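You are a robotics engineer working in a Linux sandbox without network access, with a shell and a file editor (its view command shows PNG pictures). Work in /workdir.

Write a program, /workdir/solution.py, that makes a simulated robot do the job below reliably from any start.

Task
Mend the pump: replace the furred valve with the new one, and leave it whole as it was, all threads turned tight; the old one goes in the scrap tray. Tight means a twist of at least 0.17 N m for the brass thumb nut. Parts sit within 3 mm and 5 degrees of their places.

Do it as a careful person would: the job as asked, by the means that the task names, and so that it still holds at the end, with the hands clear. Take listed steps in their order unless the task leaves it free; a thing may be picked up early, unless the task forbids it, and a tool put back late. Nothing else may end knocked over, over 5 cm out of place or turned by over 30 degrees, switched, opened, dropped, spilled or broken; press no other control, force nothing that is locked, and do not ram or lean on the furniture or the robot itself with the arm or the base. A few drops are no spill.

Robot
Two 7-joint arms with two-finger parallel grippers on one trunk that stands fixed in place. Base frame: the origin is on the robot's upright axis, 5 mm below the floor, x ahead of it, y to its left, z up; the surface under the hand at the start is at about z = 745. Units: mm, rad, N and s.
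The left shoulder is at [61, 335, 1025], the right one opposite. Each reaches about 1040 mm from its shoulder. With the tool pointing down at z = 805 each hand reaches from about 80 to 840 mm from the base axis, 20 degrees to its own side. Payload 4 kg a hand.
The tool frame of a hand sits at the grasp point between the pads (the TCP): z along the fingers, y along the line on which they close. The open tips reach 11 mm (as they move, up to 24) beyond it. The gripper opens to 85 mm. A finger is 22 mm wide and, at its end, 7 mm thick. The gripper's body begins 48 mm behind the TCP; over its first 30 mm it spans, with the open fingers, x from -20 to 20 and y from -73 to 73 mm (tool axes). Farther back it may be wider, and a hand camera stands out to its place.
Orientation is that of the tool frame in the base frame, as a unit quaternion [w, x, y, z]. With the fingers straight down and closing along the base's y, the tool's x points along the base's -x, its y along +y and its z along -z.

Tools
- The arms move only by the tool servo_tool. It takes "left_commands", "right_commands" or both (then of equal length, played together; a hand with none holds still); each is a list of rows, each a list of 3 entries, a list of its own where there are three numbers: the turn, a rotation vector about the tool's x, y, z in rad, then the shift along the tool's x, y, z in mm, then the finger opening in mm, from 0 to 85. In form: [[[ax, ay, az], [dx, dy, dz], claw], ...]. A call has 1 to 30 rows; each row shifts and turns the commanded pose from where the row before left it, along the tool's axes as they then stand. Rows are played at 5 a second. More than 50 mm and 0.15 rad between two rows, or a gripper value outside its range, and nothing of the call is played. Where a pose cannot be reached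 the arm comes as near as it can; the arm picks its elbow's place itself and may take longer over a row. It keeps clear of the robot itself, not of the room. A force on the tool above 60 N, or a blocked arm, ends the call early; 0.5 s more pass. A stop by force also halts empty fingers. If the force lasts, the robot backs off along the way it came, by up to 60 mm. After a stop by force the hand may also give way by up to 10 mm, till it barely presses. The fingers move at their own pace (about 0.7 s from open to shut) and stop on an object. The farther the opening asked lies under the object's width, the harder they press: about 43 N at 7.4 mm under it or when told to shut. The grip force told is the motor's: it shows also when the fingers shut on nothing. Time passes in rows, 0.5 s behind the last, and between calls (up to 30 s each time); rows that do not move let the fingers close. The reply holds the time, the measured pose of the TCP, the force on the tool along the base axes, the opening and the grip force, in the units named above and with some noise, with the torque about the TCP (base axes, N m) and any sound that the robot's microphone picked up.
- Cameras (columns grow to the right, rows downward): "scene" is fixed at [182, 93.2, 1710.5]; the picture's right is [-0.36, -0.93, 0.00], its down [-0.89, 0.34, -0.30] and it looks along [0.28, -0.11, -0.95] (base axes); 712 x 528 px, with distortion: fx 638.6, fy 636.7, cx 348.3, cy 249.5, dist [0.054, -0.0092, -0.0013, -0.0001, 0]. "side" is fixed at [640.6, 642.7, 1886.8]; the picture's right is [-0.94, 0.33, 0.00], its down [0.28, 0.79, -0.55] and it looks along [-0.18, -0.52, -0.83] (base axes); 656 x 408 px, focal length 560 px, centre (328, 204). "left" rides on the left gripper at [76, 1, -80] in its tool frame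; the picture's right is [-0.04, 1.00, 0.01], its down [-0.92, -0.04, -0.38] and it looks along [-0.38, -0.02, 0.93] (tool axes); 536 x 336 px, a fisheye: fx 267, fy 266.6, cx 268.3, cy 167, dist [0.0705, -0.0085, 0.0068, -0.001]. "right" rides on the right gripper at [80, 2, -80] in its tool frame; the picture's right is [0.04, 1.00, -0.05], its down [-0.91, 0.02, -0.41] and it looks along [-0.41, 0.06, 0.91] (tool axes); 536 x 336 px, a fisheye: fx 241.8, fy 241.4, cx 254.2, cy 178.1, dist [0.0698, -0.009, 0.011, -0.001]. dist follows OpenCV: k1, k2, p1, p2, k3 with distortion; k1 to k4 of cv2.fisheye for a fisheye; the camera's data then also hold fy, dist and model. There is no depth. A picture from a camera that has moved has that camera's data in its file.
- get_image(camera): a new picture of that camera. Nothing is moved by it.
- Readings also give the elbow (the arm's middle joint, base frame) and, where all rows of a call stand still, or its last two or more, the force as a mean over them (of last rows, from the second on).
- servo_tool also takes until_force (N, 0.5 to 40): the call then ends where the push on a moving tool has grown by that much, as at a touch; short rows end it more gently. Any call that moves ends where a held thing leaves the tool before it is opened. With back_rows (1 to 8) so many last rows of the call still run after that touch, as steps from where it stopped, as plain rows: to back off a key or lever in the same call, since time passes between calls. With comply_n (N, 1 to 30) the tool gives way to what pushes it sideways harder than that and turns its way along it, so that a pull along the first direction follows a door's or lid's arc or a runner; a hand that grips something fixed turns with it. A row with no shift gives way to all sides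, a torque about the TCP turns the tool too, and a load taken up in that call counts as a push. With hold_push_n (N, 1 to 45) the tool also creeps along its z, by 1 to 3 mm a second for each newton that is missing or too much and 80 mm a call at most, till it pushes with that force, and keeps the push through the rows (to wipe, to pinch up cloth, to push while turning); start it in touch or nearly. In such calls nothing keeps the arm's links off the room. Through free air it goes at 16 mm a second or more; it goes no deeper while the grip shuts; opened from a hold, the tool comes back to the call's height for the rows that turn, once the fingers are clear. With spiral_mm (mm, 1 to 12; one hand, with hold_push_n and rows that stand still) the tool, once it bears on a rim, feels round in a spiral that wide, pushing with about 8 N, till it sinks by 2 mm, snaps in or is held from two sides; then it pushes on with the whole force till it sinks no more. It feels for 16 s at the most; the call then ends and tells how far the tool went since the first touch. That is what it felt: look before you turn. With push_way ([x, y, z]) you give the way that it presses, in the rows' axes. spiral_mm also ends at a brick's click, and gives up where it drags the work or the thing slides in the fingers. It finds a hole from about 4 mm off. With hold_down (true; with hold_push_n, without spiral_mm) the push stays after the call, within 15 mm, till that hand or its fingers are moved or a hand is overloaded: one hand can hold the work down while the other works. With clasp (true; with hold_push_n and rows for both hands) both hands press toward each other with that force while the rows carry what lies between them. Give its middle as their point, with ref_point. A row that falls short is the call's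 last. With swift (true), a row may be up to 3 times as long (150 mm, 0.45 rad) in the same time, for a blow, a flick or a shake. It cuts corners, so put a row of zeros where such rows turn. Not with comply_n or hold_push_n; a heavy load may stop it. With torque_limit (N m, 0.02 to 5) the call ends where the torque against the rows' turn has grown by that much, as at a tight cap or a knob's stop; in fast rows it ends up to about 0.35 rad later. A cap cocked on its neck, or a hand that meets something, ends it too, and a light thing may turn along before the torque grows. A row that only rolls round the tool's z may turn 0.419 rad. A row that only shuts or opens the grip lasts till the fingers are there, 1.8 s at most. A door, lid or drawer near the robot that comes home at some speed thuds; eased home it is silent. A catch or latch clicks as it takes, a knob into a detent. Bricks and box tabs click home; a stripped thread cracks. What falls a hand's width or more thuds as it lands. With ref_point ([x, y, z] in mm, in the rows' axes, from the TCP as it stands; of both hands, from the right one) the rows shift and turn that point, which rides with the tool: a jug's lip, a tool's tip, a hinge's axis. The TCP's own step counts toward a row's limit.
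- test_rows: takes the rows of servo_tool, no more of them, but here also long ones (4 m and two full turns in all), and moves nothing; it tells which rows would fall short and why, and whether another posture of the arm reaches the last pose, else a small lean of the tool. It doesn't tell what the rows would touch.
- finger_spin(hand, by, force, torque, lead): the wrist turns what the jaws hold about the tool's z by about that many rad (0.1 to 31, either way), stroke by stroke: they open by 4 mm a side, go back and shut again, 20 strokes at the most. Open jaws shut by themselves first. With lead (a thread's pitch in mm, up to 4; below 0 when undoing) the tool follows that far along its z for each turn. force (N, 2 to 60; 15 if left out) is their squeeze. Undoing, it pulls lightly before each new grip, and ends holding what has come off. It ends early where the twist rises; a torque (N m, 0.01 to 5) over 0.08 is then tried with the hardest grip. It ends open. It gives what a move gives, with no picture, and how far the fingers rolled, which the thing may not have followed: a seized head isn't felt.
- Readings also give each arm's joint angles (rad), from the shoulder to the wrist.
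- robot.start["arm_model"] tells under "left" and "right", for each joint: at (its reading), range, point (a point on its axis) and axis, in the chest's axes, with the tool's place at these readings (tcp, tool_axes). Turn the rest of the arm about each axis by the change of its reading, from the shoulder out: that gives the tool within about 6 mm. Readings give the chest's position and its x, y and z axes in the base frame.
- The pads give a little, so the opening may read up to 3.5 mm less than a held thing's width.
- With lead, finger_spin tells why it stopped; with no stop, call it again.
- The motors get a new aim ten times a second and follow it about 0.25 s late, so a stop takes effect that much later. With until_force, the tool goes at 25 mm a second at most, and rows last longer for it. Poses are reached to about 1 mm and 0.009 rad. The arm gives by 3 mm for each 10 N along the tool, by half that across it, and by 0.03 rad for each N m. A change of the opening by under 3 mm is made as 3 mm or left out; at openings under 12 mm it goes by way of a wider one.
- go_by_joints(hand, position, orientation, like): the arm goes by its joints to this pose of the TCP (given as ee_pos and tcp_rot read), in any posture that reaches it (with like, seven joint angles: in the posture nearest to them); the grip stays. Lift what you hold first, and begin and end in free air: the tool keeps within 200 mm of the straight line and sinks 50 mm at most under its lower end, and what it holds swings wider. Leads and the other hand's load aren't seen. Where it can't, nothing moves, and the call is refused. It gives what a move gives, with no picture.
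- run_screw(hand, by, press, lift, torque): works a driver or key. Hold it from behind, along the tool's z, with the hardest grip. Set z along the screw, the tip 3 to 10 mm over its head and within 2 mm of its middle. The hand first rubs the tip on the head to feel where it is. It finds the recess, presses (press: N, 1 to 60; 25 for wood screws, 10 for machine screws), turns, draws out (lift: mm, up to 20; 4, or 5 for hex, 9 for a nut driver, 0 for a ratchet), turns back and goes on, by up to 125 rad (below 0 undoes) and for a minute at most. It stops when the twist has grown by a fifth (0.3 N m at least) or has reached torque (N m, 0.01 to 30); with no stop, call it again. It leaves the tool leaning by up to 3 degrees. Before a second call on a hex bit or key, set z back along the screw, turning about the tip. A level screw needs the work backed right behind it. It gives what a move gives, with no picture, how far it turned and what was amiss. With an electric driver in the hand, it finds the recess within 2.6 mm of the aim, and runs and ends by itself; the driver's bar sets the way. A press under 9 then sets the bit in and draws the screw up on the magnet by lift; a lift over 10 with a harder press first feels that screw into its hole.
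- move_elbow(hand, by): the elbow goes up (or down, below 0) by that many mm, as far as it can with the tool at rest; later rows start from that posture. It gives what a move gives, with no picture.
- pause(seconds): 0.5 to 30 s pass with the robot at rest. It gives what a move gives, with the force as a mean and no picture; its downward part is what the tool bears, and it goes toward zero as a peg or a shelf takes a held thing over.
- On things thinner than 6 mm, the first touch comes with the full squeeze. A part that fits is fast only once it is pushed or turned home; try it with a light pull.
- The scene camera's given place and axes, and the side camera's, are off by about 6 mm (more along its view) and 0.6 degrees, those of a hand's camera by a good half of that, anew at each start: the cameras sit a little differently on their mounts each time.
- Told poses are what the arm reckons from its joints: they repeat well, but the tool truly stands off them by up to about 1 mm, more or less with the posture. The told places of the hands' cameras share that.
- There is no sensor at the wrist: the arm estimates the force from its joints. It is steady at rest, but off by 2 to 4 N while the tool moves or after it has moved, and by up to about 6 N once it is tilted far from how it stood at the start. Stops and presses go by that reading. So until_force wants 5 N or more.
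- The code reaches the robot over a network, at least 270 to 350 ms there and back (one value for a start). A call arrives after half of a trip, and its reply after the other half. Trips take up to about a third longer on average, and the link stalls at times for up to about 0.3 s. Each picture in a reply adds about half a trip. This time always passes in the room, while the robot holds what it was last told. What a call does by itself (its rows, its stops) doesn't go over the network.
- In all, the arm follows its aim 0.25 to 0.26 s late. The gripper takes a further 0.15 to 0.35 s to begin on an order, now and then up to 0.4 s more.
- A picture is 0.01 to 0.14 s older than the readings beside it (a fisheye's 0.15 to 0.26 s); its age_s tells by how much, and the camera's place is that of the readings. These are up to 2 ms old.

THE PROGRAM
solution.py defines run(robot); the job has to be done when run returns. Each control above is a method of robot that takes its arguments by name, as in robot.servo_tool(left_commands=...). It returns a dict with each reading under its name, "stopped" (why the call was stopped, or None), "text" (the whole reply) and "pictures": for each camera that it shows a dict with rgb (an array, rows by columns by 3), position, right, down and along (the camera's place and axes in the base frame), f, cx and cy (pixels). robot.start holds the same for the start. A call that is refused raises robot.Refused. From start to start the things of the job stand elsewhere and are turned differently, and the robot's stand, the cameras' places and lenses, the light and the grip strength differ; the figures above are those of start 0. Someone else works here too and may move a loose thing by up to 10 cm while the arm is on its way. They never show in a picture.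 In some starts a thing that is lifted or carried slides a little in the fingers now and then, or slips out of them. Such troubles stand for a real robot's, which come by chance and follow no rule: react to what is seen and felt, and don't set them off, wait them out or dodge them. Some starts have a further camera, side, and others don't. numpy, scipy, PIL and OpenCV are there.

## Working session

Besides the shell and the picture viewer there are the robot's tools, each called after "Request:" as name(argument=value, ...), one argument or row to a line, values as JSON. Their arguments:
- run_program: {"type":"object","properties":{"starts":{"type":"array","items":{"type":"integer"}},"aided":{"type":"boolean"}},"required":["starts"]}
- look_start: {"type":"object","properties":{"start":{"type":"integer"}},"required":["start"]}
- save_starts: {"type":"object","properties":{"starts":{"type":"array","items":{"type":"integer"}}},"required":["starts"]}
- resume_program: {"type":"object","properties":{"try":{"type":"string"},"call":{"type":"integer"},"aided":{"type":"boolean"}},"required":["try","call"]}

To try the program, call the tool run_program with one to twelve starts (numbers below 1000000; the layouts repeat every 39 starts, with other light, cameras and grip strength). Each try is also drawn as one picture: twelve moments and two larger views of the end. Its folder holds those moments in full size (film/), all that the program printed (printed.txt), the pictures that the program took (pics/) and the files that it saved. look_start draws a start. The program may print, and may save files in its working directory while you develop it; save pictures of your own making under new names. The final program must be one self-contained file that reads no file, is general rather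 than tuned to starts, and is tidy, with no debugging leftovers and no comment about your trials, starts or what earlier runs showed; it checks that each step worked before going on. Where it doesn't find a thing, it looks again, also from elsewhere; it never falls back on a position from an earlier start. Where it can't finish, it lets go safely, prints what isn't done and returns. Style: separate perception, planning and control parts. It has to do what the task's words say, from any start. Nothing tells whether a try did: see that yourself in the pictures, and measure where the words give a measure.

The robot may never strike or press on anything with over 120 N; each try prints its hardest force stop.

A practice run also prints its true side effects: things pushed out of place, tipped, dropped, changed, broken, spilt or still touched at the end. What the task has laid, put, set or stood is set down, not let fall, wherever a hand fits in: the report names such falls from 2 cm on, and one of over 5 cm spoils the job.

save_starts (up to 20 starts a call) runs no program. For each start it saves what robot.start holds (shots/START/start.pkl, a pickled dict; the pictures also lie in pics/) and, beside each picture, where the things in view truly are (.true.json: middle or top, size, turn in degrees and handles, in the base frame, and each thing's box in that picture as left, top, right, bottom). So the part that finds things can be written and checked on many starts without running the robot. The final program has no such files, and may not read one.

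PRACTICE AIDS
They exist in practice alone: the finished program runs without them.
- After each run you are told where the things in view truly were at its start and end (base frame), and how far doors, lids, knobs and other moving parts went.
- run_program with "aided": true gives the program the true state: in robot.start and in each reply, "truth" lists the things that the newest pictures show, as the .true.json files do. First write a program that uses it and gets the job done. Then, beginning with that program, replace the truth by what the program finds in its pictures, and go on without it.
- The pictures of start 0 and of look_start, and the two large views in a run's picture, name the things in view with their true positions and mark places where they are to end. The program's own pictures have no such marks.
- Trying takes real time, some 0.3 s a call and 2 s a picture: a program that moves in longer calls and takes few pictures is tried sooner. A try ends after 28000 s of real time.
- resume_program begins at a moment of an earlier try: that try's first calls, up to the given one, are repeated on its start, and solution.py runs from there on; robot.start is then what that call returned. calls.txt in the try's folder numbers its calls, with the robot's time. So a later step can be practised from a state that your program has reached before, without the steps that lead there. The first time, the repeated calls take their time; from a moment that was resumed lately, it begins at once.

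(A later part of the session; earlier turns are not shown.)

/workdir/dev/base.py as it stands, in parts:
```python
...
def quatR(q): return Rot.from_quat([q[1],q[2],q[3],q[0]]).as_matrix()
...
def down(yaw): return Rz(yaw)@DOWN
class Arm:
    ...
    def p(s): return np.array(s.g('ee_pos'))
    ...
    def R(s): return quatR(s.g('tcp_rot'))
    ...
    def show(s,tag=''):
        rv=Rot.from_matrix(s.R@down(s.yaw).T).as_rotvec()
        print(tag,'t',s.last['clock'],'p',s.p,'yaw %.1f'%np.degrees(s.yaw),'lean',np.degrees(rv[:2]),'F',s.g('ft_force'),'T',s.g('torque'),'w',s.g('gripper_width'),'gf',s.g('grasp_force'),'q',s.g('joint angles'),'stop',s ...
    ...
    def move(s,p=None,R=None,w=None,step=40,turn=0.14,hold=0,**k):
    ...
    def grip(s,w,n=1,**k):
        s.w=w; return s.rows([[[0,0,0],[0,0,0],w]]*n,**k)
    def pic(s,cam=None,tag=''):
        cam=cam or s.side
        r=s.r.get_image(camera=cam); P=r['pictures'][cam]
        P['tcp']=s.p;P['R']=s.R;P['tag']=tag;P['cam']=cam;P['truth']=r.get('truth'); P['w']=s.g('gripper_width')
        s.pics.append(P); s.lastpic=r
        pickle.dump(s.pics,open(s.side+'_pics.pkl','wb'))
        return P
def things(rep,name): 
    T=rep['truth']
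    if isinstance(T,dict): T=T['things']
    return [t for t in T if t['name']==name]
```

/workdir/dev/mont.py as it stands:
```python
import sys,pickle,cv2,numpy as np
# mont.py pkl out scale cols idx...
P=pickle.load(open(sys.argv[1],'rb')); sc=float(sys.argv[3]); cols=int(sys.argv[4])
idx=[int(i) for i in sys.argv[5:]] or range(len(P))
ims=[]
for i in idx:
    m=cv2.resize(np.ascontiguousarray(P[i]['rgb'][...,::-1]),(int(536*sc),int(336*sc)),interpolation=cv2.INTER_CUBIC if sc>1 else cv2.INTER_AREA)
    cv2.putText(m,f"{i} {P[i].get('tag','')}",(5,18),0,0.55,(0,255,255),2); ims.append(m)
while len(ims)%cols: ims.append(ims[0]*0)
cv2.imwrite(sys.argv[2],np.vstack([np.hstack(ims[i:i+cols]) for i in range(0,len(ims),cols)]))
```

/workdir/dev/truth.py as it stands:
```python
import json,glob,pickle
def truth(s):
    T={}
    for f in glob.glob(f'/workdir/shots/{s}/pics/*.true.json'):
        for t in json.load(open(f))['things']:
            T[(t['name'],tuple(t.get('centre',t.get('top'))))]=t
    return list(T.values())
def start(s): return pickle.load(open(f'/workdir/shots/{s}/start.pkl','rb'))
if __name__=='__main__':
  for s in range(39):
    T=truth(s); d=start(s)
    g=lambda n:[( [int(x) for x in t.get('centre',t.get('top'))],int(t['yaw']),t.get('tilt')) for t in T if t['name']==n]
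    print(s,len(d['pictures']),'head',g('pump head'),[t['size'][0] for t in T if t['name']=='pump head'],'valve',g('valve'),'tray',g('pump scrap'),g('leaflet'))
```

View /workdir/dev/a.png

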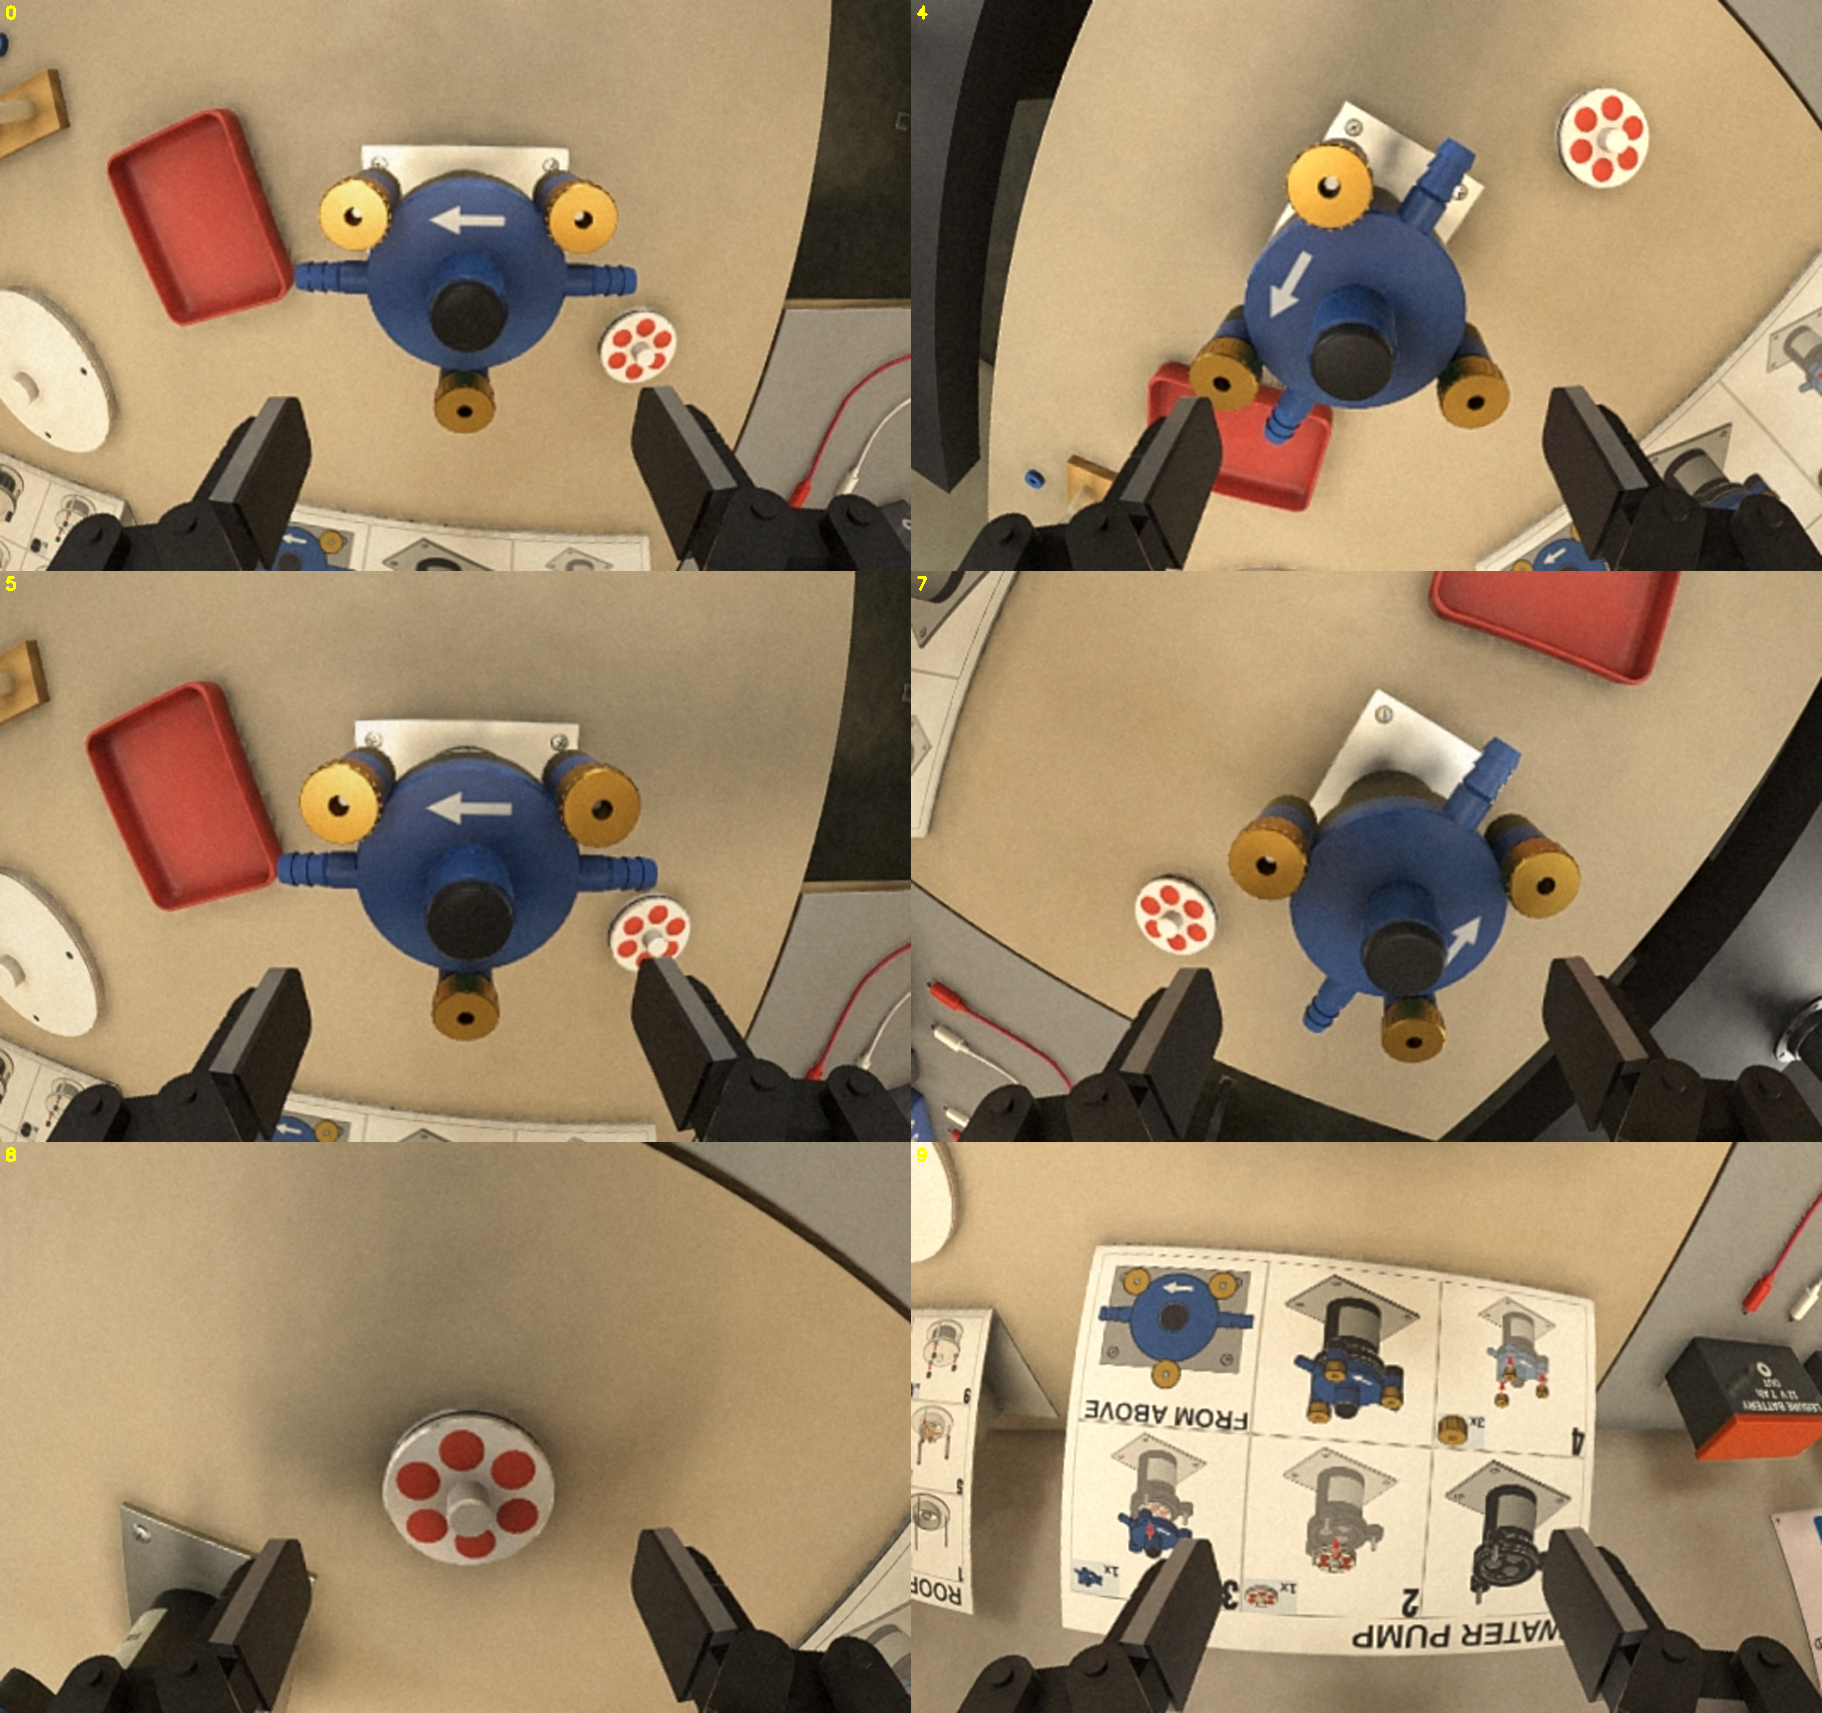

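```bash
cd /workdir; cat > dev/e2.py <<'E'
def run(robot):
    L=Arm(robot,'left'); Rr=Arm(robot,'right')
    nuts=[np.array(t['centre']) for t in things(robot.start,'brass thumb nut')]
    ax=np.array([444.7,16.5])
    Rr.move([450,-220,1050],down(np.radians(90)))
    Rs=Rot.from_rotvec([np.radians(60),0,0]).as_matrix()@down(np.radians(90))
    Rr.move([455,-70,900],Rs,hold=2); Rr.show(); Rr.pic()
    Rr.move([470,-120,905],Rs,hold=2); Rr.show(); Rr.pic()
    Y=down(np.radians(0))
    for nm,xy,z0 in (('knob',ax,915),('nut',nuts[0][:2],900),('plate',ax+[-26,0],895),('table',[400,170],785)):
        Y=down(np.radians(90 if nm=='plate' else 0))
        if nm=='plate': Y=down(np.radians(-60)); xy=ax+25*np.array([-np.cos(np.radians(30)),-np.sin(np.radians(30))])*[1,1]
        if nm=='plate': Y=down(0); xy=ax+[0,26]
        L.move([*L.p[:2],max(L.p[2],930)],w=0)
        L.move([*xy,930],Y,w=0); L.move([*xy,z0],Y,hold=2); L.show(nm)
        L.move([*xy,z0-30],Y,step=1.5,until_force=5); L.show(nm); print(L.last['text'][:200]); 
        L.grip(0,3); L.show(nm+' still'); Rr.pic(tag=nm)
    L.pic(tag='closed')
    L.move([400,170,930])
    n=nuts[0]
    Y=down(np.radians(180))
    L.move([n[0],n[1]+100,930],down(np.radians(90)),w=36)
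    L.move([n[0],n[1],930],Y,w=36)
    L.move([n[0],n[1],900],Y,hold=2); L.show(); L.pic(); Rr.pic()
E
cat dev/base.py dev/e2.py > solution.py
```

```text
(no output)
```

Request:
run_program(
  starts=[0],
  aided=true,
)

```text
start 0: the program ran to its end; ended at 59 s after 36 calls; force stops 0; side effects: none; picture: runs/004_start0/film.png
truly, at the start (base frame, mm): valve middle [534.0, 131.0, 757.0], turned 55.0 degrees; pump head middle [454.0, 16.0, 859.0], turned -93.0 degrees; brass thumb nut middle [493.0, 14.0, 858.0], turned -93.0 degrees; brass thumb nut middle [417.0, 56.0, 858.0], turned -93.0 degrees; brass thumb nut middle [413.0, -20.0, 858.0], turned -93.0 degrees; pump scrap top [435.0, -149.0, 749.0], turned -77.0 degrees; spacer tube middle [341.0, -281.0, 793.0], turned -83.0 degrees; scrap tray middle [435.0, -149.0, 757.0], turned -77.0 degrees; spacer tube middle [347.0, -330.0, 793.0], turned -83.0 degrees; spacer tube middle [353.0, -379.0, 793.0], turned -83.0 degrees; spacer holder middle [347.0, -330.0, 758.0], turned -83.0 degrees; sealing washer middle [284.0, -320.0, 749.0], turned -80.0 degrees; vent dome middle [561.0, -373.0, 764.0], turned -111.0 degrees
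truly, at the end (base frame, mm): valve middle [534.0, 131.0, 757.0], turned 55.0 degrees; pump head middle [454.0, 16.0, 859.0], turned -93.0 degrees; brass thumb nut middle [493.0, 14.0, 858.0], turned -93.0 degrees; brass thumb nut middle [417.0, 56.0, 858.0], turned -93.0 degrees; brass thumb nut middle [413.0, -20.0, 858.0], turned -93.0 degrees; pump scrap top [435.0, -149.0, 749.0], turned -77.0 degrees; scrap tray middle [435.0, -149.0, 757.0], turned -77.0 degrees; spacer tube middle [341.0, -281.0, 793.0], turned -83.0 degrees; spacer tube middle [347.0, -330.0, 793.0], turned -83.0 degrees; spacer holder middle [347.0, -330.0, 758.0], turned -83.0 degrees; leaflet middle [801.0, -28.0, 869.0], turned -101.0 degrees; spacer tube middle [353.0, -379.0, 793.0], turned -83.0 degrees; sealing washer middle [284.0, -320.0, 749.0], turned -80.0 degrees; vent dome middle [561.0, -373.0, 764.0], turned -111.0 degrees; sealing washer middle [350.0, -454.0, 749.0], turned -68.0 degrees; sealing washer middle [271.0, -434.0, 749.0], turned -59.0 degrees
left hand): the force on the tool changed by as much as was asked; the commanded pose now lies on the row's line, as far along as the tool got
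clock: 24.7
left_ee_pos: [491.7, 14.0, 888.6]
left_tcp_rot: [0.0, 0.0, 1.0, -0.001]
left_ft_force: [0.1, 0.8, 0.2]
left_torque: [-0.19, 0.02, 0.19]
left_gripper_width: 0.0
left_grasp_force: 26.0
left_
nut still t 26.2 p [491.8  13.9 888.6] yaw 0.0 lean [-0.11  0.  ] F [0.2, 0.6, -0.2] T [-0.18, 0.03, 0.2] w 0.0 gf 25.7 q [0.407, 0.712, -0.393, 1.405, 0.286, 1.08, 2.293] stop None
plate t 30.8 p [444.2  41.9 894.8] yaw 0.0 lean [0.46 0.11] F [0.9, 0.0, -0.2] T [-0.07, 0.07, -0.04] w 0.0 gf 24.9 q [0.375, 0.602, -0.422, 1.6, 0.283, 1.007, 2.255] stop None
plate t 35.0 p [445.1  42.5 874.2] yaw 0.0 lean [0.   0.11] F [-0.1, -0.7, -1.0] T [0.11, -0.15, 0.03] w 0.0 gf 32.7 q [0.374, 0.628, -0.417, 1.632, 0.298, 0.946, 2.246] stop stopped in row 17 (left hand): the force on the tool changed by as much as was asked; the commanded pose now lies on the row's line, as far along as the tool got
clock: 35.0
left_ee_pos: [445.1, 42.5, 874.2]
left_tcp_rot: [-0.001, 0.0, 1.0, 0.0]
left_ft_force: [-0.1, -0.7, -1.0]
left_torque: [0.11, -0.15, 0.03]
left_gripper_width: 0.0
left_grasp_force: 32.7
le
plate still t 36.5 p [445.1  42.4 874.2] yaw 0.0 lean [0.   0.11] F [0.0, -1.0, -1.5] T [0.11, -0.16, 0.02] w 0.0 gf 25.8 q [0.374, 0.628, -0.419, 1.632, 0.297, 0.946, 2.246] stop None
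table t 41.9 p [400.3 170.6 784.9] yaw -0.1 lean [0.34 0.11] F [0.5, -1.0, -1.2] T [0.19, 0.12, 0.04] w 0.0 gf 26.0 q [0.208, 0.621, -0.319, 2.07, 0.394, 0.511, 2.323] stop None
table t 45.4 p [400.4 170.7 768.9] yaw -0.1 lean [ 0.34 -0.  ] F [0.4, 0.1, -0.9] T [-0.01, 0.08, 0.15] w 0.0 gf 25.6 q [0.227, 0.656, -0.295, 2.08, 0.419, 0.464, 2.3] stop stopped in row 13 (left hand): the force on the tool changed by as much as was asked; the commanded pose now lies on the row's line, as far along as the tool got
clock: 45.4
left_ee_pos: [400.4, 170.7, 768.9]
left_tcp_rot: [0.0, 0.001, 1.0, 0.003]
left_ft_force: [0.4, 0.1, -0.9]
left_torque: [-0.01, 0.08, 0.15]
left_gripper_width: 0.0
left_grasp_force: 25.6
le
table still t 46.8 p [400.4 170.7 768.9] yaw -0.1 lean [ 0.34 -0.  ] F [0.5, 0.0, -1.5] T [0.0, 0.09, 0.17] w 0.0 gf 25.2 q [0.227, 0.656, -0.295, 2.08, 0.419, 0.464, 2.3] stop None
 t 57.5 p [493.   14.3 900.5] yaw 179.8 lean [-0.11  0.11] F [0.0, -0.5, -2.0] T [0.02, 0.12, 0.11] w 36.0 gf 0.1 q [0.787, 0.667, 0.281, 1.405, -0.197, 1.098, -0.471] stop None
```

Request:
save_starts(
  starts=[39,52,59,75,91,98,114,1000,2001],
)

```text
shots/39: start.pkl, pics/000_scene.true.json, pics/000_right.true.json, pics/000_left.true.json, pics/000_side.true.json
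shots/52: start.pkl, pics/000_scene.true.json, pics/000_right.true.json, pics/000_left.true.json, pics/000_side.true.json
shots/59: start.pkl, pics/000_scene.true.json, pics/000_right.true.json, pics/000_left.true.json, pics/000_side.true.json
shots/75: start.pkl, pics/000_scene.true.json, pics/000_right.true.json, pics/000_left.true.json, pics/000_side.true.json
shots/91: start.pkl, pics/000_scene.true.json, pics/000_right.true.json, pics/000_left.true.json, pics/000_side.true.json
shots/98: start.pkl, pics/000_scene.true.json, pics/000_right.true.json, pics/000_left.true.json, pics/000_side.true.json
shots/114: start.pkl, pics/000_scene.true.json, pics/000_right.true.json, pics/000_left.true.json, pics/000_side.true.json
shots/1000: start.pkl, pics/000_scene.true.json, pics/000_right.true.json, pics/000_left.true.json, pics/000_side.true.json
shots/2001: start.pkl, pics/000_scene.true.json, pics/000_right.true.json, pics/000_left.true.json, pics/000_side.true.json
```

```bash
cd /workdir; grep still runs/004_start0/printed.txt | cut -c1-80; cd dev; python3 -c "
from truth import *
for s in (0,39,13,52,91,20,59,98,36,75,114,25,1000,12,2001):
    T=truth(s); d=start(s)
    g=lambda n:[( [int(x) for x in t.get('centre',t.get('top'))],int(t['yaw'])) for t in T if t['name']==n]
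    print(s,len(d['pictures']),'head',g('pump head'),[t['size'][0] for t in T if t['name']=='pump head'],'valve',g('valve'),'tray',g('pump scrap'),d['pictures']['scene']['position'],d['left_ee_pos'])
import numpy as np
from base import *
for s in list(range(0,39,3))+[39,52,59]:
    d=start(s)
    for h in ('left','right'):
        P=d['pictures'][h];R=quatR(d[h+'_tcp_rot'])
        print(s,h,P['rgb'].shape,P['f'],P.get('model'),R.T@(P['position']-d[h+'_ee_pos']),R.T@P['along'],d[h+'_ee_pos'],d[h+'_tcp_rot'],np.array(d[h+'_joint angles']))
"; python3 mont.py ../runs/004_start0/right_pics.pkl a.png 1.7 2 0 1 4 6
```

```text
knob still t 17.5 p [444.5  16.8 905.2] yaw 0.0 lean [0.   0.11] F [-0.7, -1.0, 
nut still t 26.2 p [491.8  13.9 888.6] yaw 0.0 lean [-0.11  0.  ] F [0.2, 0.6, -
plate still t 36.5 p [445.1  42.4 874.2] yaw 0.0 lean [0.   0.11] F [0.0, -1.0, 
table still t 46.8 p [400.4 170.7 768.9] yaw -0.1 lean [ 0.34 -0.  ] F [0.5, 0.0
0 4 head [([454, 16, 859], -93)] [135.0] valve [([534, 131, 757], 55)] tray [([435, -149, 749], -77)] [ 182.    93.2 1710.5] [433.1, 153.9, 1128.0]
39 4 head [([454, 16, 859], -93)] [135.0] valve [([534, 131, 757], 55)] tray [([435, -149, 749], -77)] [ 313.    94.1 1740.7] [415.0, 196.9, 1102.7]
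13 4 head [([665, -70, 857], -51)] [139.0] valve [([541, 30, 752], -27)] tray [([682, 91, 744], 46)] [ 536.5 -212.8 1778.9] [446.5, 108.9, 1075.9]
52 4 head [([665, -70, 857], -51)] [139.0] valve [([541, 30, 752], -27)] tray [([682, 91, 744], 46)] [ 446.2 -157.3 1763. ] [444.4, 120.7, 1090.9]
91 4 head [([665, -70, 857], -51)] [139.0] valve [([541, 30, 752], -27)] tray [([682, 91, 744], 46)] [ 733.9  -24.9 1801.8] [418.7, 189.5, 1100.2]
20 4 head [([673, 1, 851], -57)] [139.0] valve [([628, 159, 746], 141)] tray [([706, -160, 738], 97)] [ 557.9 -153.1 1775.6] [424.5, 176.2, 1084.3]
59 4 head [([673, 1, 851], -57)] [139.0] valve [([628, 159, 746], 141)] tray [([706, -160, 738], 97)] [ 610.7 -284.  1714.6] [419.2, 188.7, 1134.6]
98 4 head [([673, 1, 851], -57)] [139.0] valve [([628, 159, 746], 141)] tray [([706, -160, 738], 97)] [ 374.4  149.8 1723.7] [355.1, 124.5, 1158.9]
36 4 head [([665, -8, 854], -97)] [136.0] valve [([560, 128, 751], -127)] tray [([584, -113, 743], -144)] [ 323.  -160.8 1712.2] [436.8, 144.0, 1124.3]
75 4 head [([665, -8, 854], -97)] [136.0] valve [([560, 128, 751], -127)] tray [([584, -113, 743], -144)] [ 470.4 -142.8 1757.9] [427.1, 170.4, 1074.1]
114 4 head [([665, -8, 854], -97)] [136.0] valve [([560, 128, 751], -127)] tray [([584, -113, 743], -144)] [ 410.2   53.2 1759.3] [435.0, 148.7, 1099.0]
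25 4 head [([483, -78, 845], -96)] [136.0] valve [([528, 55, 742], -21)] tray [([595, -89, 734], -107)] [ 134.4  -70.1 1690.8] [432.3, 156.2, 1061.3]
1000 4 head [([483, -78, 845], -96)] [136.0] valve [([528, 55, 742], -21)] tray [([595, -89, 734], -107)] [ 202.    18.5 1697.4] [445.5, 112.3, 1057.4]
12 4 head [([528, 65, 851], -83)] [136.0] valve [([420, 72, 748], -114)] tray [([537, -107, 740], -85)] [ 1.5470e+02 -2.0000e-01  1.7082e+03] [424.9, 176.9, 1064.1]
2001 4 head [([528, 65, 851], -83)] [136.0] valve [([420, 72, 748], -114)] tray [([537, -107, 740], -85)] [ 300.7   -7.  1758.8] [419.7, 188.3, 1147.1]
0 left (336, 536, 3) 267.0 fisheye [ 75.8   0.  -80.2] [-0.38 -0.02  0.93] [433.1, 153.9, 1128.0] [0.0, 0.0, 1.0, 0.0] [ 0.15  0.26 -0.39  1.31  0.1   1.59  2.61]
0 right (336, 536, 3) 241.8 fisheye [ 80.4   3.3 -79.6] [-0.41  0.06  0.91] [432.8, -155.2, 1126.8] [0.0, 0.0, 1.0, 0.0] [-0.08  0.31 -0.74  1.31  0.21  1.6   2.51]
3 left (336, 536, 3) 233.7 fisheye [ 81.72   4.49 -83.36] [-0.45  0.05  0.89] [464.4, 282.4, 1100.1] [0.001, -0.002, 1.0, 0.001] [-0.46  0.32 -0.81  1.41  0.23  1.51  2.8 ]
3 right (336, 536, 3) 275.8 fisheye [ 77.1   2.8 -84.8] [-0.35  0.01  0.94] [432.7, -155.6, 1117.6] [0.0, 0.0, 1.0, 0.0] [-0.09  0.31 -0.74  1.34  0.21  1.57  2.5 ]
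6 left (336, 536, 3) 268.1 fisheye [ 76.8   0.  -79.9] [-0.48  0.02  0.88] [451.3, 88.5, 1072.5] [0.0, 0.0, 1.0, 0.0] [ 0.34  0.38 -0.33  1.32  0.12  1.46  2.48]
6 right (336, 536, 3) 253.5 fisheye [ 84.4  -4.2 -83.5] [-0.42 -0.02  0.91] [394.7, -236.1, 1147.0] [0.0, 0.0, 1.0, 0.0] [-0.38  0.13 -0.75  1.44  0.09  1.61  2.78]
9 left (336, 536, 3) 251.1 fisheye [ 78.7  -3.9 -80.6] [-0.4   0.02  0.92] [439.0, 136.1, 1088.5] [0.0, 0.0, 1.0, 0.0] [ 0.07  0.33 -0.57  1.39  0.17  1.48  2.51]
9 right (336, 536, 3) 273.7 fisheye [ 83.17  -1.4  -84.33] [-0.41  0.03  0.91] [347.1, -144.1, 1156.8] [-0.001, 0.0, 1.0, 0.0] [ 0.19  0.09 -0.43  1.42  0.04  1.64  2.53]
12 left (336, 536, 3) 280.6 fisheye [ 79.54  -1.14 -79.86] [-0.46  0.05  0.89] [424.9, 176.9, 1064.1] [0.001, -0.001, 1.0, 0.0] [-0.19  0.29 -0.78  1.54  0.21  1.39  2.53]
12 right (336, 536, 3) 240.7 fisheye [ 80.9  -1.8 -80.9] [-0.37 -0.04  0.93] [432.3, -155.7, 1114.6] [0.0, 0.0, 1.0, 0.0] [-0.09  0.31 -0.75  1.35  0.21  1.56  2.51]
15 left (336, 536, 3) 276.9 fisheye [ 80.8  -2.4 -79.7] [-0.45  0.    0.89] [433.6, 153.4, 1138.0] [0.0, 0.0, 1.0, 0.0] [-0.07  0.31 -0.74  1.27  0.21  1.63  2.5 ]
15 right (336, 536, 3) 278.0 fisheye [ 85.1   2.6 -84.5] [-0.44 -0.06  0.9 ] [422.0, -182.2, 1125.6] [0.0, 0.0, 1.0, 0.0] [-0.14  0.25 -0.7   1.38  0.16  1.57  2.6 ]
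18 left (336, 536, 3) 265.9 fisheye [ 83.52  -6.   -84.21] [-0.49 -0.06  0.87] [363.6, 99.3, 1149.5] [0.0, -0.002, 1.0, 0.001] [ 0.43  0.17 -0.28  1.34  0.05  1.63  2.44]
18 right (336, 536, 3) 262.0 fisheye [ 85.35  -4.76 -85.07] [-0.49 -0.05  0.87] [413.8, -200.2, 1131.3] [0.001, -0.002, 1.0, 0.0] [-0.22  0.21 -0.72  1.41  0.14  1.58  2.65]
21 left (336, 536, 3) 245.5 fisheye [ 80.53  -2.6  -83.66] [-0.43  0.04  0.9 ] [389.1, 246.1, 1116.4] [0.001, 0.0, 1.0, 0.0] [ 2.16 -0.42  1.41  1.6   0.42  1.61  2.4 ]
21 right (336, 536, 3) 249.8 fisheye [ 77.7  -4.2 -78.3] [-0.45  0.03  0.89] [363.5, -97.2, 1146.9] [0.0, 0.0, 1.0, 0.0] [ 0.61  0.17 -0.05  1.35  0.01  1.62  2.48]
24 left (336, 536, 3) 256.8 fisheye [ 85.13  -6.47 -84.86] [-0.36 -0.02  0.93] [421.2, 184.0, 1125.3] [0.001, 0.0, 1.0, -0.001] [-0.17  0.25 -0.74  1.39  0.17  1.57  2.59]
24 right (336, 536, 3) 255.6 fisheye [ 82.84   2.76 -79.26] [-0.41  0.07  0.91] [410.2, -208.6, 1139.9] [0.001, 0.0, 1.0, 0.001] [-0.5   0.29 -1.14  1.39  0.26  1.63  2.54]
27 left (336, 536, 3) 263.8 fisheye [ 75.6   3.9 -80.2] [-0.36  0.04  0.93] [425.9, 172.7, 1065.5] [0.0, 0.0, 1.0, 0.0] [-0.11  0.28 -0.68  1.53  0.18  1.39  2.56]
27 right (336, 536, 3) 251.3 fisheye [ 79.8  -5.  -83.8] [-0.47 -0.02  0.88] [463.3, -284.3, 1055.5] [0.0, 0.0, 1.0, 0.0] [-0.71  0.55 -1.34  1.53  0.53  1.49  2.5 ]
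30 left (336, 536, 3) 269.5 fisheye [ 80.03   1.   -85.06] [-0.45  0.07  0.89] [435.1, 149.2, 1117.2] [0.001, 0.0, 1.0, 0.0] [ 0.01  0.3  -0.63  1.33  0.18  1.56  2.53]
30 right (336, 536, 3) 249.1 fisheye [ 80.2   6.  -79.3] [-0.36 -0.02  0.93] [457.8, -293.5, 1054.5] [0.0, 0.0, 1.0, 0.0] [ 2.31 -0.79  1.38  1.6   0.78  1.68  2.24]
33 left (336, 536, 3) 273.9 fisheye [ 76.21   3.61 -82.29] [-0.43  0.02  0.9 ] [350.6, 136.0, 1157.9] [0.0, 0.001, 1.0, 0.001] [ 0.27  0.1  -0.36  1.4   0.04  1.65  2.52]
33 right (336, 536, 3) 266.9 fisheye [ 80.34   0.6  -79.16] [-0.38 -0.04  0.92] [419.2, -190.4, 1128.0] [0.001, 0.0, 1.0, 0.0] [-0.17  0.23 -0.7   1.39  0.15  1.57  2.62]
36 left (336, 536, 3) 260.6 fisheye [ 81.53   3.73 -86.57] [-0.42  0.05  0.91] [436.8, 144.0, 1124.3] [0.001, 0.0, 1.0, -0.001] [ 0.06  0.3  -0.57  1.3   0.16  1.58  2.54]
36 right (336, 536, 3) 252.5 fisheye [ 82.6  -1.6 -78.9] [-0.4   0.06  0.92] [478.5, -257.7, 1055.2] [0.0, 0.0, 1.0, 0.0] [-0.56  0.53 -1.21  1.47  0.49  1.48  2.5 ]
39 left (336, 536, 3) 235.8 fisheye [ 75.25   2.59 -79.45] [-0.43  0.01  0.9 ] [415.0, 196.9, 1102.7] [-0.001, -0.001, 1.0, -0.001] [-0.04  0.19 -0.48  1.49  0.09  1.49  2.69]
39 right (336, 536, 3) 247.3 fisheye [ 81.74  -1.   -82.06] [-0.4   0.06  0.91] [422.6, -181.2, 1152.5] [0.001, 0.0, 1.0, 0.0] [-0.05  0.23 -0.59  1.29  0.13  1.65  2.63]
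52 left (336, 536, 3) 262.5 fisheye [ 79.33   1.5  -81.16] [-0.44  0.02  0.9 ] [444.4, 120.7, 1090.9] [0.001, -0.001, 1.0, -0.001] [ 0.13  0.35 -0.54  1.34  0.18  1.5   2.48]
52 right (336, 536, 3) 250.7 fisheye [ 76.73  -0.38 -84.75] [-0.5   0.06  0.86] [410.7, -207.8, 1100.0] [0.001, 0.001, 1.0, 0.001] [-0.58  0.38 -1.31  1.51  0.36  1.53  2.42]
59 left (336, 536, 3) 244.3 fisheye [ 79.96   0.5  -79.04] [-0.46  0.03  0.89] [419.2, 188.7, 1134.6] [-0.001, 0.001, 1.0, 0.001] [ 0.06  0.2  -0.4   1.37  0.08  1.59  2.69]
59 right (336, 536, 3) 272.2 fisheye [ 80.8    0.26 -84.3 ] [-0.49  0.03  0.87] [482.0, -250.4, 1079.5] [0.0, -0.001, 1.0, 0.0] [-0.51  0.5  -1.16  1.39  0.46  1.54  2.53]
```

View /workdir/dev/a.png

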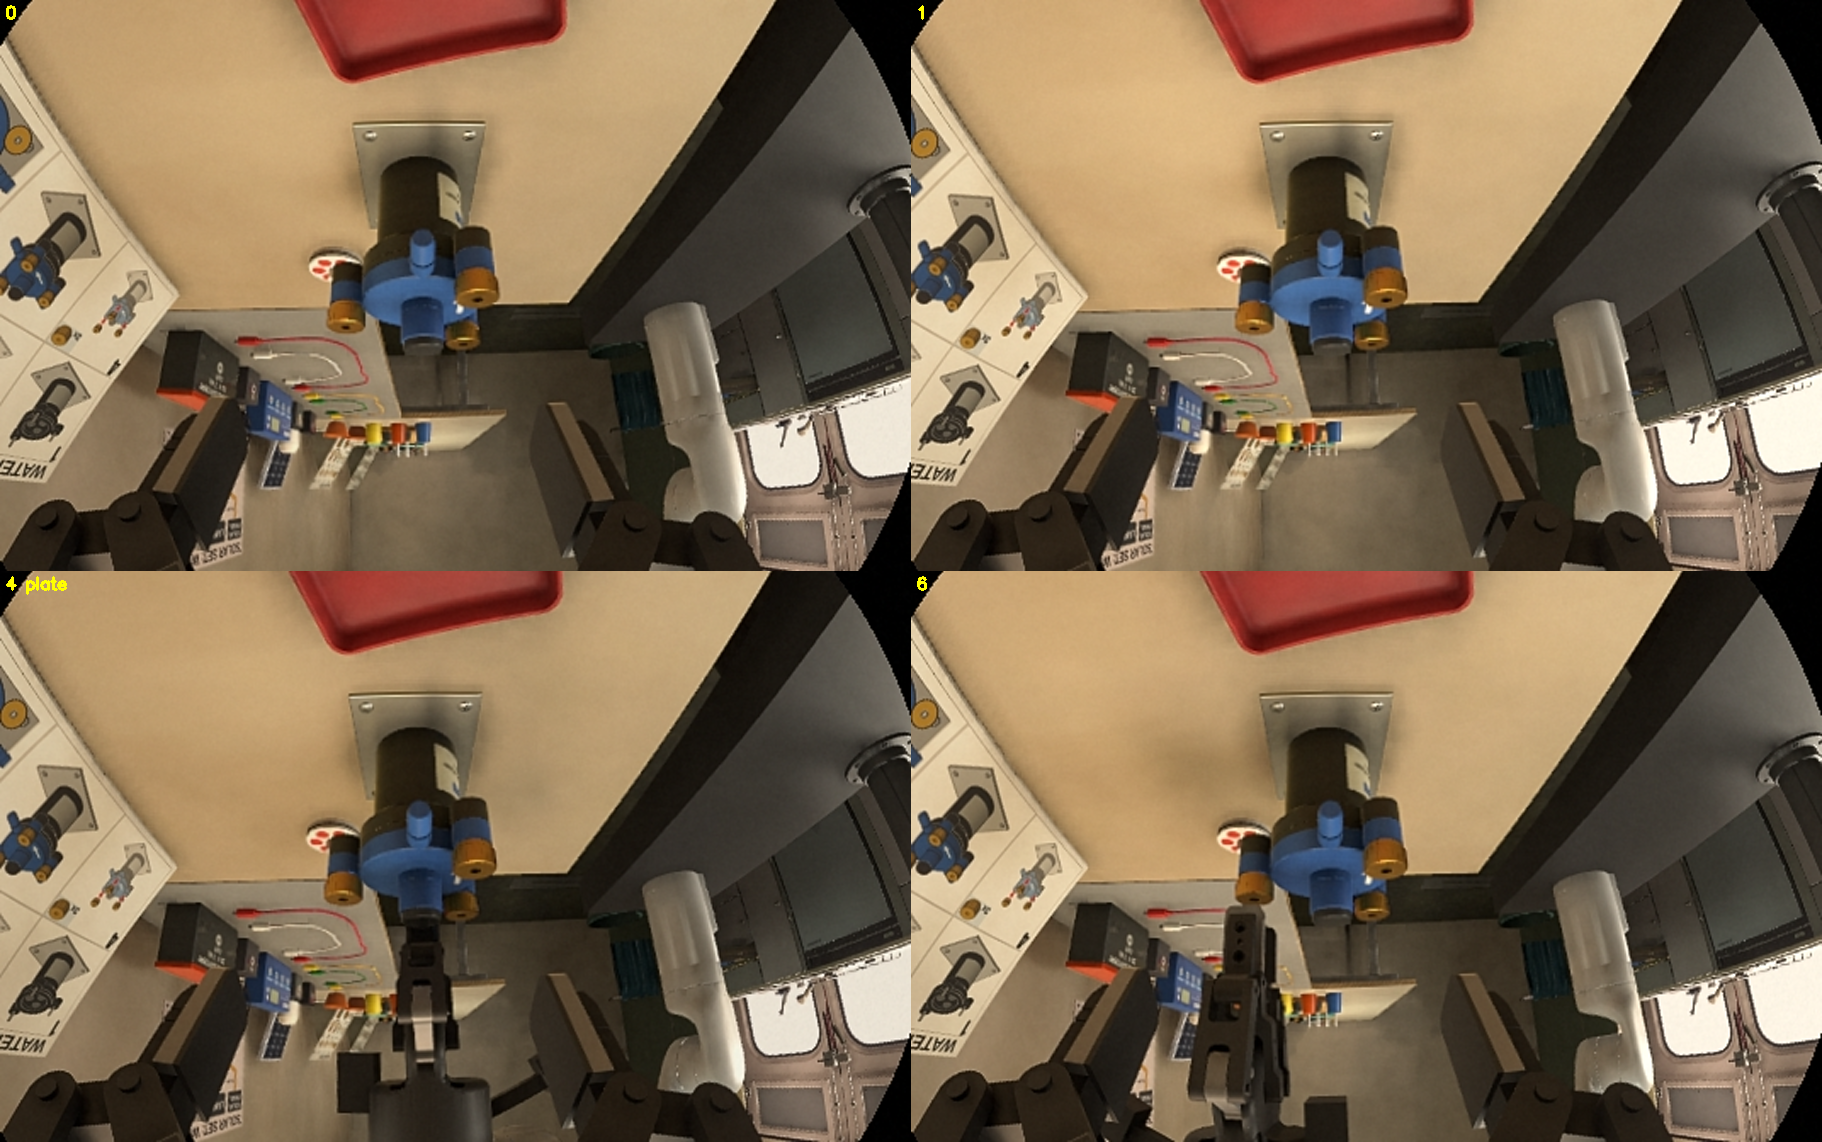

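```bash
cd /workdir; cat > dev/e3.py <<'E'
def txt(r): print('  TXT',[l for l in r['text'].split('\n') if not l.startswith(('left_','right_','chest','clock'))])
def run(robot):
    L=Arm(robot,'left'); Rr=Arm(robot,'right')
    Y=down(np.radians(180)); L.w=36
    L.move([493,14,876.5],Y,step=6,hold=2); L.show('at'); txt(L.last); L.pic(); Rr.pic()
    L.grip(22,2); L.show('grip'); txt(L.last); L.pic()
    for i in range(8):
        L.last=robot.finger_spin(hand='left',by=-6.28,force=30,lead=-1.0); L.show('spin'); txt(L.last)
        P=L.pic(); Rr.pic(); print([ (t['centre'],t['yaw'],t['foot_top_z']) for t in things(P,'brass thumb nut')])
        if L.g('gripper_width')<26: break
E
cat dev/base.py dev/e3.py > solution.py
```

```text
(no output)
```

Request:
resume_program(
  try="004_start0",
  call=34,
  aided=true,
)

```text
start 0: the program ran to its end; ended at 369 s after 29 calls; force stops 0; side effects: pump nut0 is still touched; picture: runs/006_start0/film.png
truly, at the start (base frame, mm): valve middle [534.0, 131.0, 757.0], turned 55.0 degrees; pump head middle [454.0, 16.0, 859.0], turned -93.0 degrees; brass thumb nut middle [493.0, 14.0, 858.0], turned -93.0 degrees; brass thumb nut middle [417.0, 56.0, 858.0], turned -93.0 degrees; brass thumb nut middle [413.0, -20.0, 858.0], turned -93.0 degrees; pump scrap top [435.0, -149.0, 749.0], turned -77.0 degrees; spacer tube middle [341.0, -281.0, 793.0], turned -83.0 degrees; scrap tray middle [435.0, -149.0, 757.0], turned -77.0 degrees; spacer tube middle [347.0, -330.0, 793.0], turned -83.0 degrees; spacer tube middle [353.0, -379.0, 793.0], turned -83.0 degrees; spacer holder middle [347.0, -330.0, 758.0], turned -83.0 degrees; sealing washer middle [284.0, -320.0, 749.0], turned -80.0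 degrees; vent dome middle [561.0, -373.0, 764.0], turned -111.0 degrees
truly, at the end (base frame, mm): valve middle [534.0, 131.0, 757.0], turned 55.0 degrees; pump head middle [454.0, 16.0, 859.0], turned -93.0 degrees; brass thumb nut middle [494.0, 14.0, 870.0], turned 55.0 degrees; brass thumb nut middle [417.0, 56.0, 858.0], turned -93.0 degrees; brass thumb nut middle [413.0, -20.0, 858.0], turned -93.0 degrees; pump scrap top [435.0, -149.0, 749.0], turned -77.0 degrees; scrap tray middle [435.0, -149.0, 757.0], turned -77.0 degrees; spacer tube middle [341.0, -281.0, 793.0], turned -83.0 degrees; spacer tube middle [347.0, -330.0, 793.0], turned -83.0 degrees; leaflet middle [801.0, -28.0, 869.0], turned -101.0 degrees; spacer holder middle [347.0, -330.0, 758.0], turned -83.0 degrees; spacer tube middle [353.0, -379.0, 793.0], turned -83.0 degrees; sealing washer middle [284.0, -320.0, 749.0], turned -80.0 degrees; vent dome middle [561.0, -373.0, 764.0], turned -111.0 degrees; sealing washer middle [350.0, -454.0, 749.0], turned -68.0 degrees; sealing washer middle [271.0, -434.0, 749.0], turned -59.0 degrees
okes: 4']
[([493.0, 14.0, 860.0], -105.0, [852.0, 867.0]), ([417.0, 56.0, 858.0], -93.0, [850.0, 865.0]), ([413.0, -20.0, 858.0], -93.0, [850.0, 865.0])]
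spin t 189.0 p [492.8  13.5 878.4] yaw -179.8 lean [ 0.92 -0.46] F [-0.1, 0.5, -0.7] T [-0.11, 0.08, 0.05] w 35.6 gf 0.1 q [0.691, 0.688, 0.091, 1.426, -0.045, 1.033, -0.602] stop None
  TXT ['fingers rolled: -6.283', 'strokes: 4']
[([493.0, 14.0, 861.0], -105.0, [853.0, 868.0]), ([417.0, 56.0, 858.0], -93.0, [850.0, 865.0]), ([413.0, -20.0, 858.0], -93.0, [850.0, 865.0])]
spin t 230.8 p [492.5  13.5 880.2] yaw -179.8 lean [ 1.03 -0.91] F [-0.1, 0.5, -1.2] T [-0.09, 0.07, -0.03] w 35.6 gf 0.1 q [0.695, 0.682, 0.089, 1.429, -0.038, 1.03, -0.609] stop None
  TXT ['fingers rolled: -6.283', 'strokes: 4']
[([493.0, 14.0, 861.0], -105.0, [854.0, 869.0]), ([417.0, 56.0, 858.0], -93.0, [850.0, 865.0]), ([413.0, -20.0, 858.0], -93.0, [850.0, 865.0])]
spin t 272.8 p [493.   13.4 881.1] yaw 180.0 lean [ 1.26 -0.8 ] F [-0.1, 0.0, -1.2] T [-0.1, -0.05, -0.08] w 35.6 gf 0.1 q [0.709, 0.684, 0.112, 1.422, -0.054, 1.038, -0.593] stop None
  TXT ['fingers rolled: -6.283', 'strokes: 4']
[([493.0, 14.0, 862.0], -105.0, [855.0, 870.0]), ([417.0, 56.0, 858.0], -93.0, [850.0, 865.0]), ([413.0, -20.0, 858.0], -93.0, [850.0, 865.0])]
spin t 314.6 p [492.6  13.5 882.5] yaw 179.8 lean [ 1.37 -0.46] F [-0.6, 0.2, -1.9] T [-0.04, -0.07, 0.0] w 35.6 gf 0.1 q [0.696, 0.686, 0.091, 1.414, -0.038, 1.052, -0.6] stop None
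  TXT ['fingers rolled: -6.283', 'strokes: 4']
[([493.0, 14.0, 863.0], -105.0, [856.0, 871.0]), ([417.0, 56.0, 858.0], -93.0, [850.0, 865.0]), ([413.0, -20.0, 858.0], -93.0, [850.0, 865.0])]
spin t 357.5 p [492.9  13.4 883. ] yaw 179.9 lean [ 2.06 -0.69] F [0.5, 1.2, -0.6] T [-0.12, -0.03, 0.07] w 35.6 gf 0.0 q [0.719, 0.689, 0.119, 1.408, -0.044, 1.061, -0.604] stop None
  TXT ['fingers rolled: -6.283', 'strokes: 4']
[([493.0, 14.0, 864.0], -105.0, [857.0, 872.0]), ([417.0, 56.0, 858.0], -93.0, [850.0, 865.0]), ([413.0, -20.0, 858.0], -93.0, [850.0, 865.0])]
spin t 368.0 p [492.8  12.9 888.4] yaw -19.8 lean [ 2.18 -0.85] F [0.8, 0.8, -1.2] T [-0.04, 0.11, -0.04] w 23.2 gf 43.4 q [1.122, 0.81, 0.885, 1.419, -0.599, 1.208, -2.979] stop it has come off its thread and is still held
  TXT ['fingers rolled: -2.793', 'strokes: 2', 'stopped: it has come off its thread and is still held']
[([494.0, 14.0, 870.0], 55.0, [862.0, 878.0]), ([417.0, 56.0, 858.0], -93.0, [850.0, 865.0]), ([413.0, -20.0, 858.0], -93.0, [850.0, 865.0])]
```

```bash
cd /workdir; head -12 runs/006_start0/printed.txt | cut -c1-260; python3 -c "
import pickle
a=pickle.load(open('runs/006_start0/left_pics.pkl','rb'));b=pickle.load(open('runs/006_start0/right_pics.pkl','rb'))
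pickle.dump([a[0],a[1],a[-1],b[-1]],open('/tmp/x.pkl','wb'))"; python3 dev/mont.py /tmp/x.pkl dev/a.png 1.7 2
```

```text
at t 59.5 p [492.6  14.8 876.5] yaw -179.8 lean [0.23 0.12] F [-0.3, -0.2, -1.6] T [0.11, -0.03, 0.03] w 36.0 gf 0.1 q [0.789, 0.696, 0.276, 1.436, -0.201, 1.04, -0.475] stop None
  TXT ["left joints allow a turn about the tool's z of: [4.363, -3.142]"]
grip t 62.6 p [492.6  13.7 876.7] yaw -179.9 lean [0. 0.] F [-0.5, -2.7, -1.6] T [0.1, 0.15, 0.03] w 24.0 gf 20.8 q [0.789, 0.695, 0.276, 1.436, -0.202, 1.038, -0.473] stop None
  TXT ["left joints allow a turn about the tool's z of: [4.363, -3.142]"]
spin t 104.7 p [492.9  13.7 877.5] yaw -179.5 lean [ 0.34 -0.23] F [0.0, -0.9, -1.3] T [0.06, -0.05, -0.01] w 36.4 gf 0.1 q [0.721, 0.689, 0.155, 1.429, -0.108, 1.031, -0.552] stop None
  TXT ['fingers rolled: -6.283', 'strokes: 4']
[([493.0, 14.0, 859.0], -104.0, [851.0, 866.0]), ([417.0, 56.0, 858.0], -93.0, [850.0, 865.0]), ([413.0, -20.0, 858.0], -93.0, [850.0, 865.0])]
spin t 146.7 p [493.2  13.6 878. ] yaw -179.9 lean [ 0.69 -0.46] F [0.1, -0.1, -0.9] T [-0.07, -0.01, 0.01] w 35.6 gf 0.1 q [0.688, 0.688, 0.091, 1.426, -0.051, 1.031, -0.595] stop None
  TXT ['fingers rolled: -6.283', 'strokes: 4']
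[([493.0, 14.0, 860.0], -105.0, [852.0, 867.0]), ([417.0, 56.0, 858.0], -93.0, [850.0, 865.0]), ([413.0, -20.0, 858.0], -93.0, [850.0, 865.0])]
spin t 189.0 p [492.8  13.5 878.4] yaw -179.8 lean [ 0.92 -0.46] F [-0.1, 0.5, -0.7] T [-0.11, 0.08, 0.05] w 35.6 gf 0.1 q [0.691, 0.688, 0.091, 1.426, -0.045, 1.033, -0.602] stop None
  TXT ['fingers rolled: -6.283', 'strokes: 4']
```

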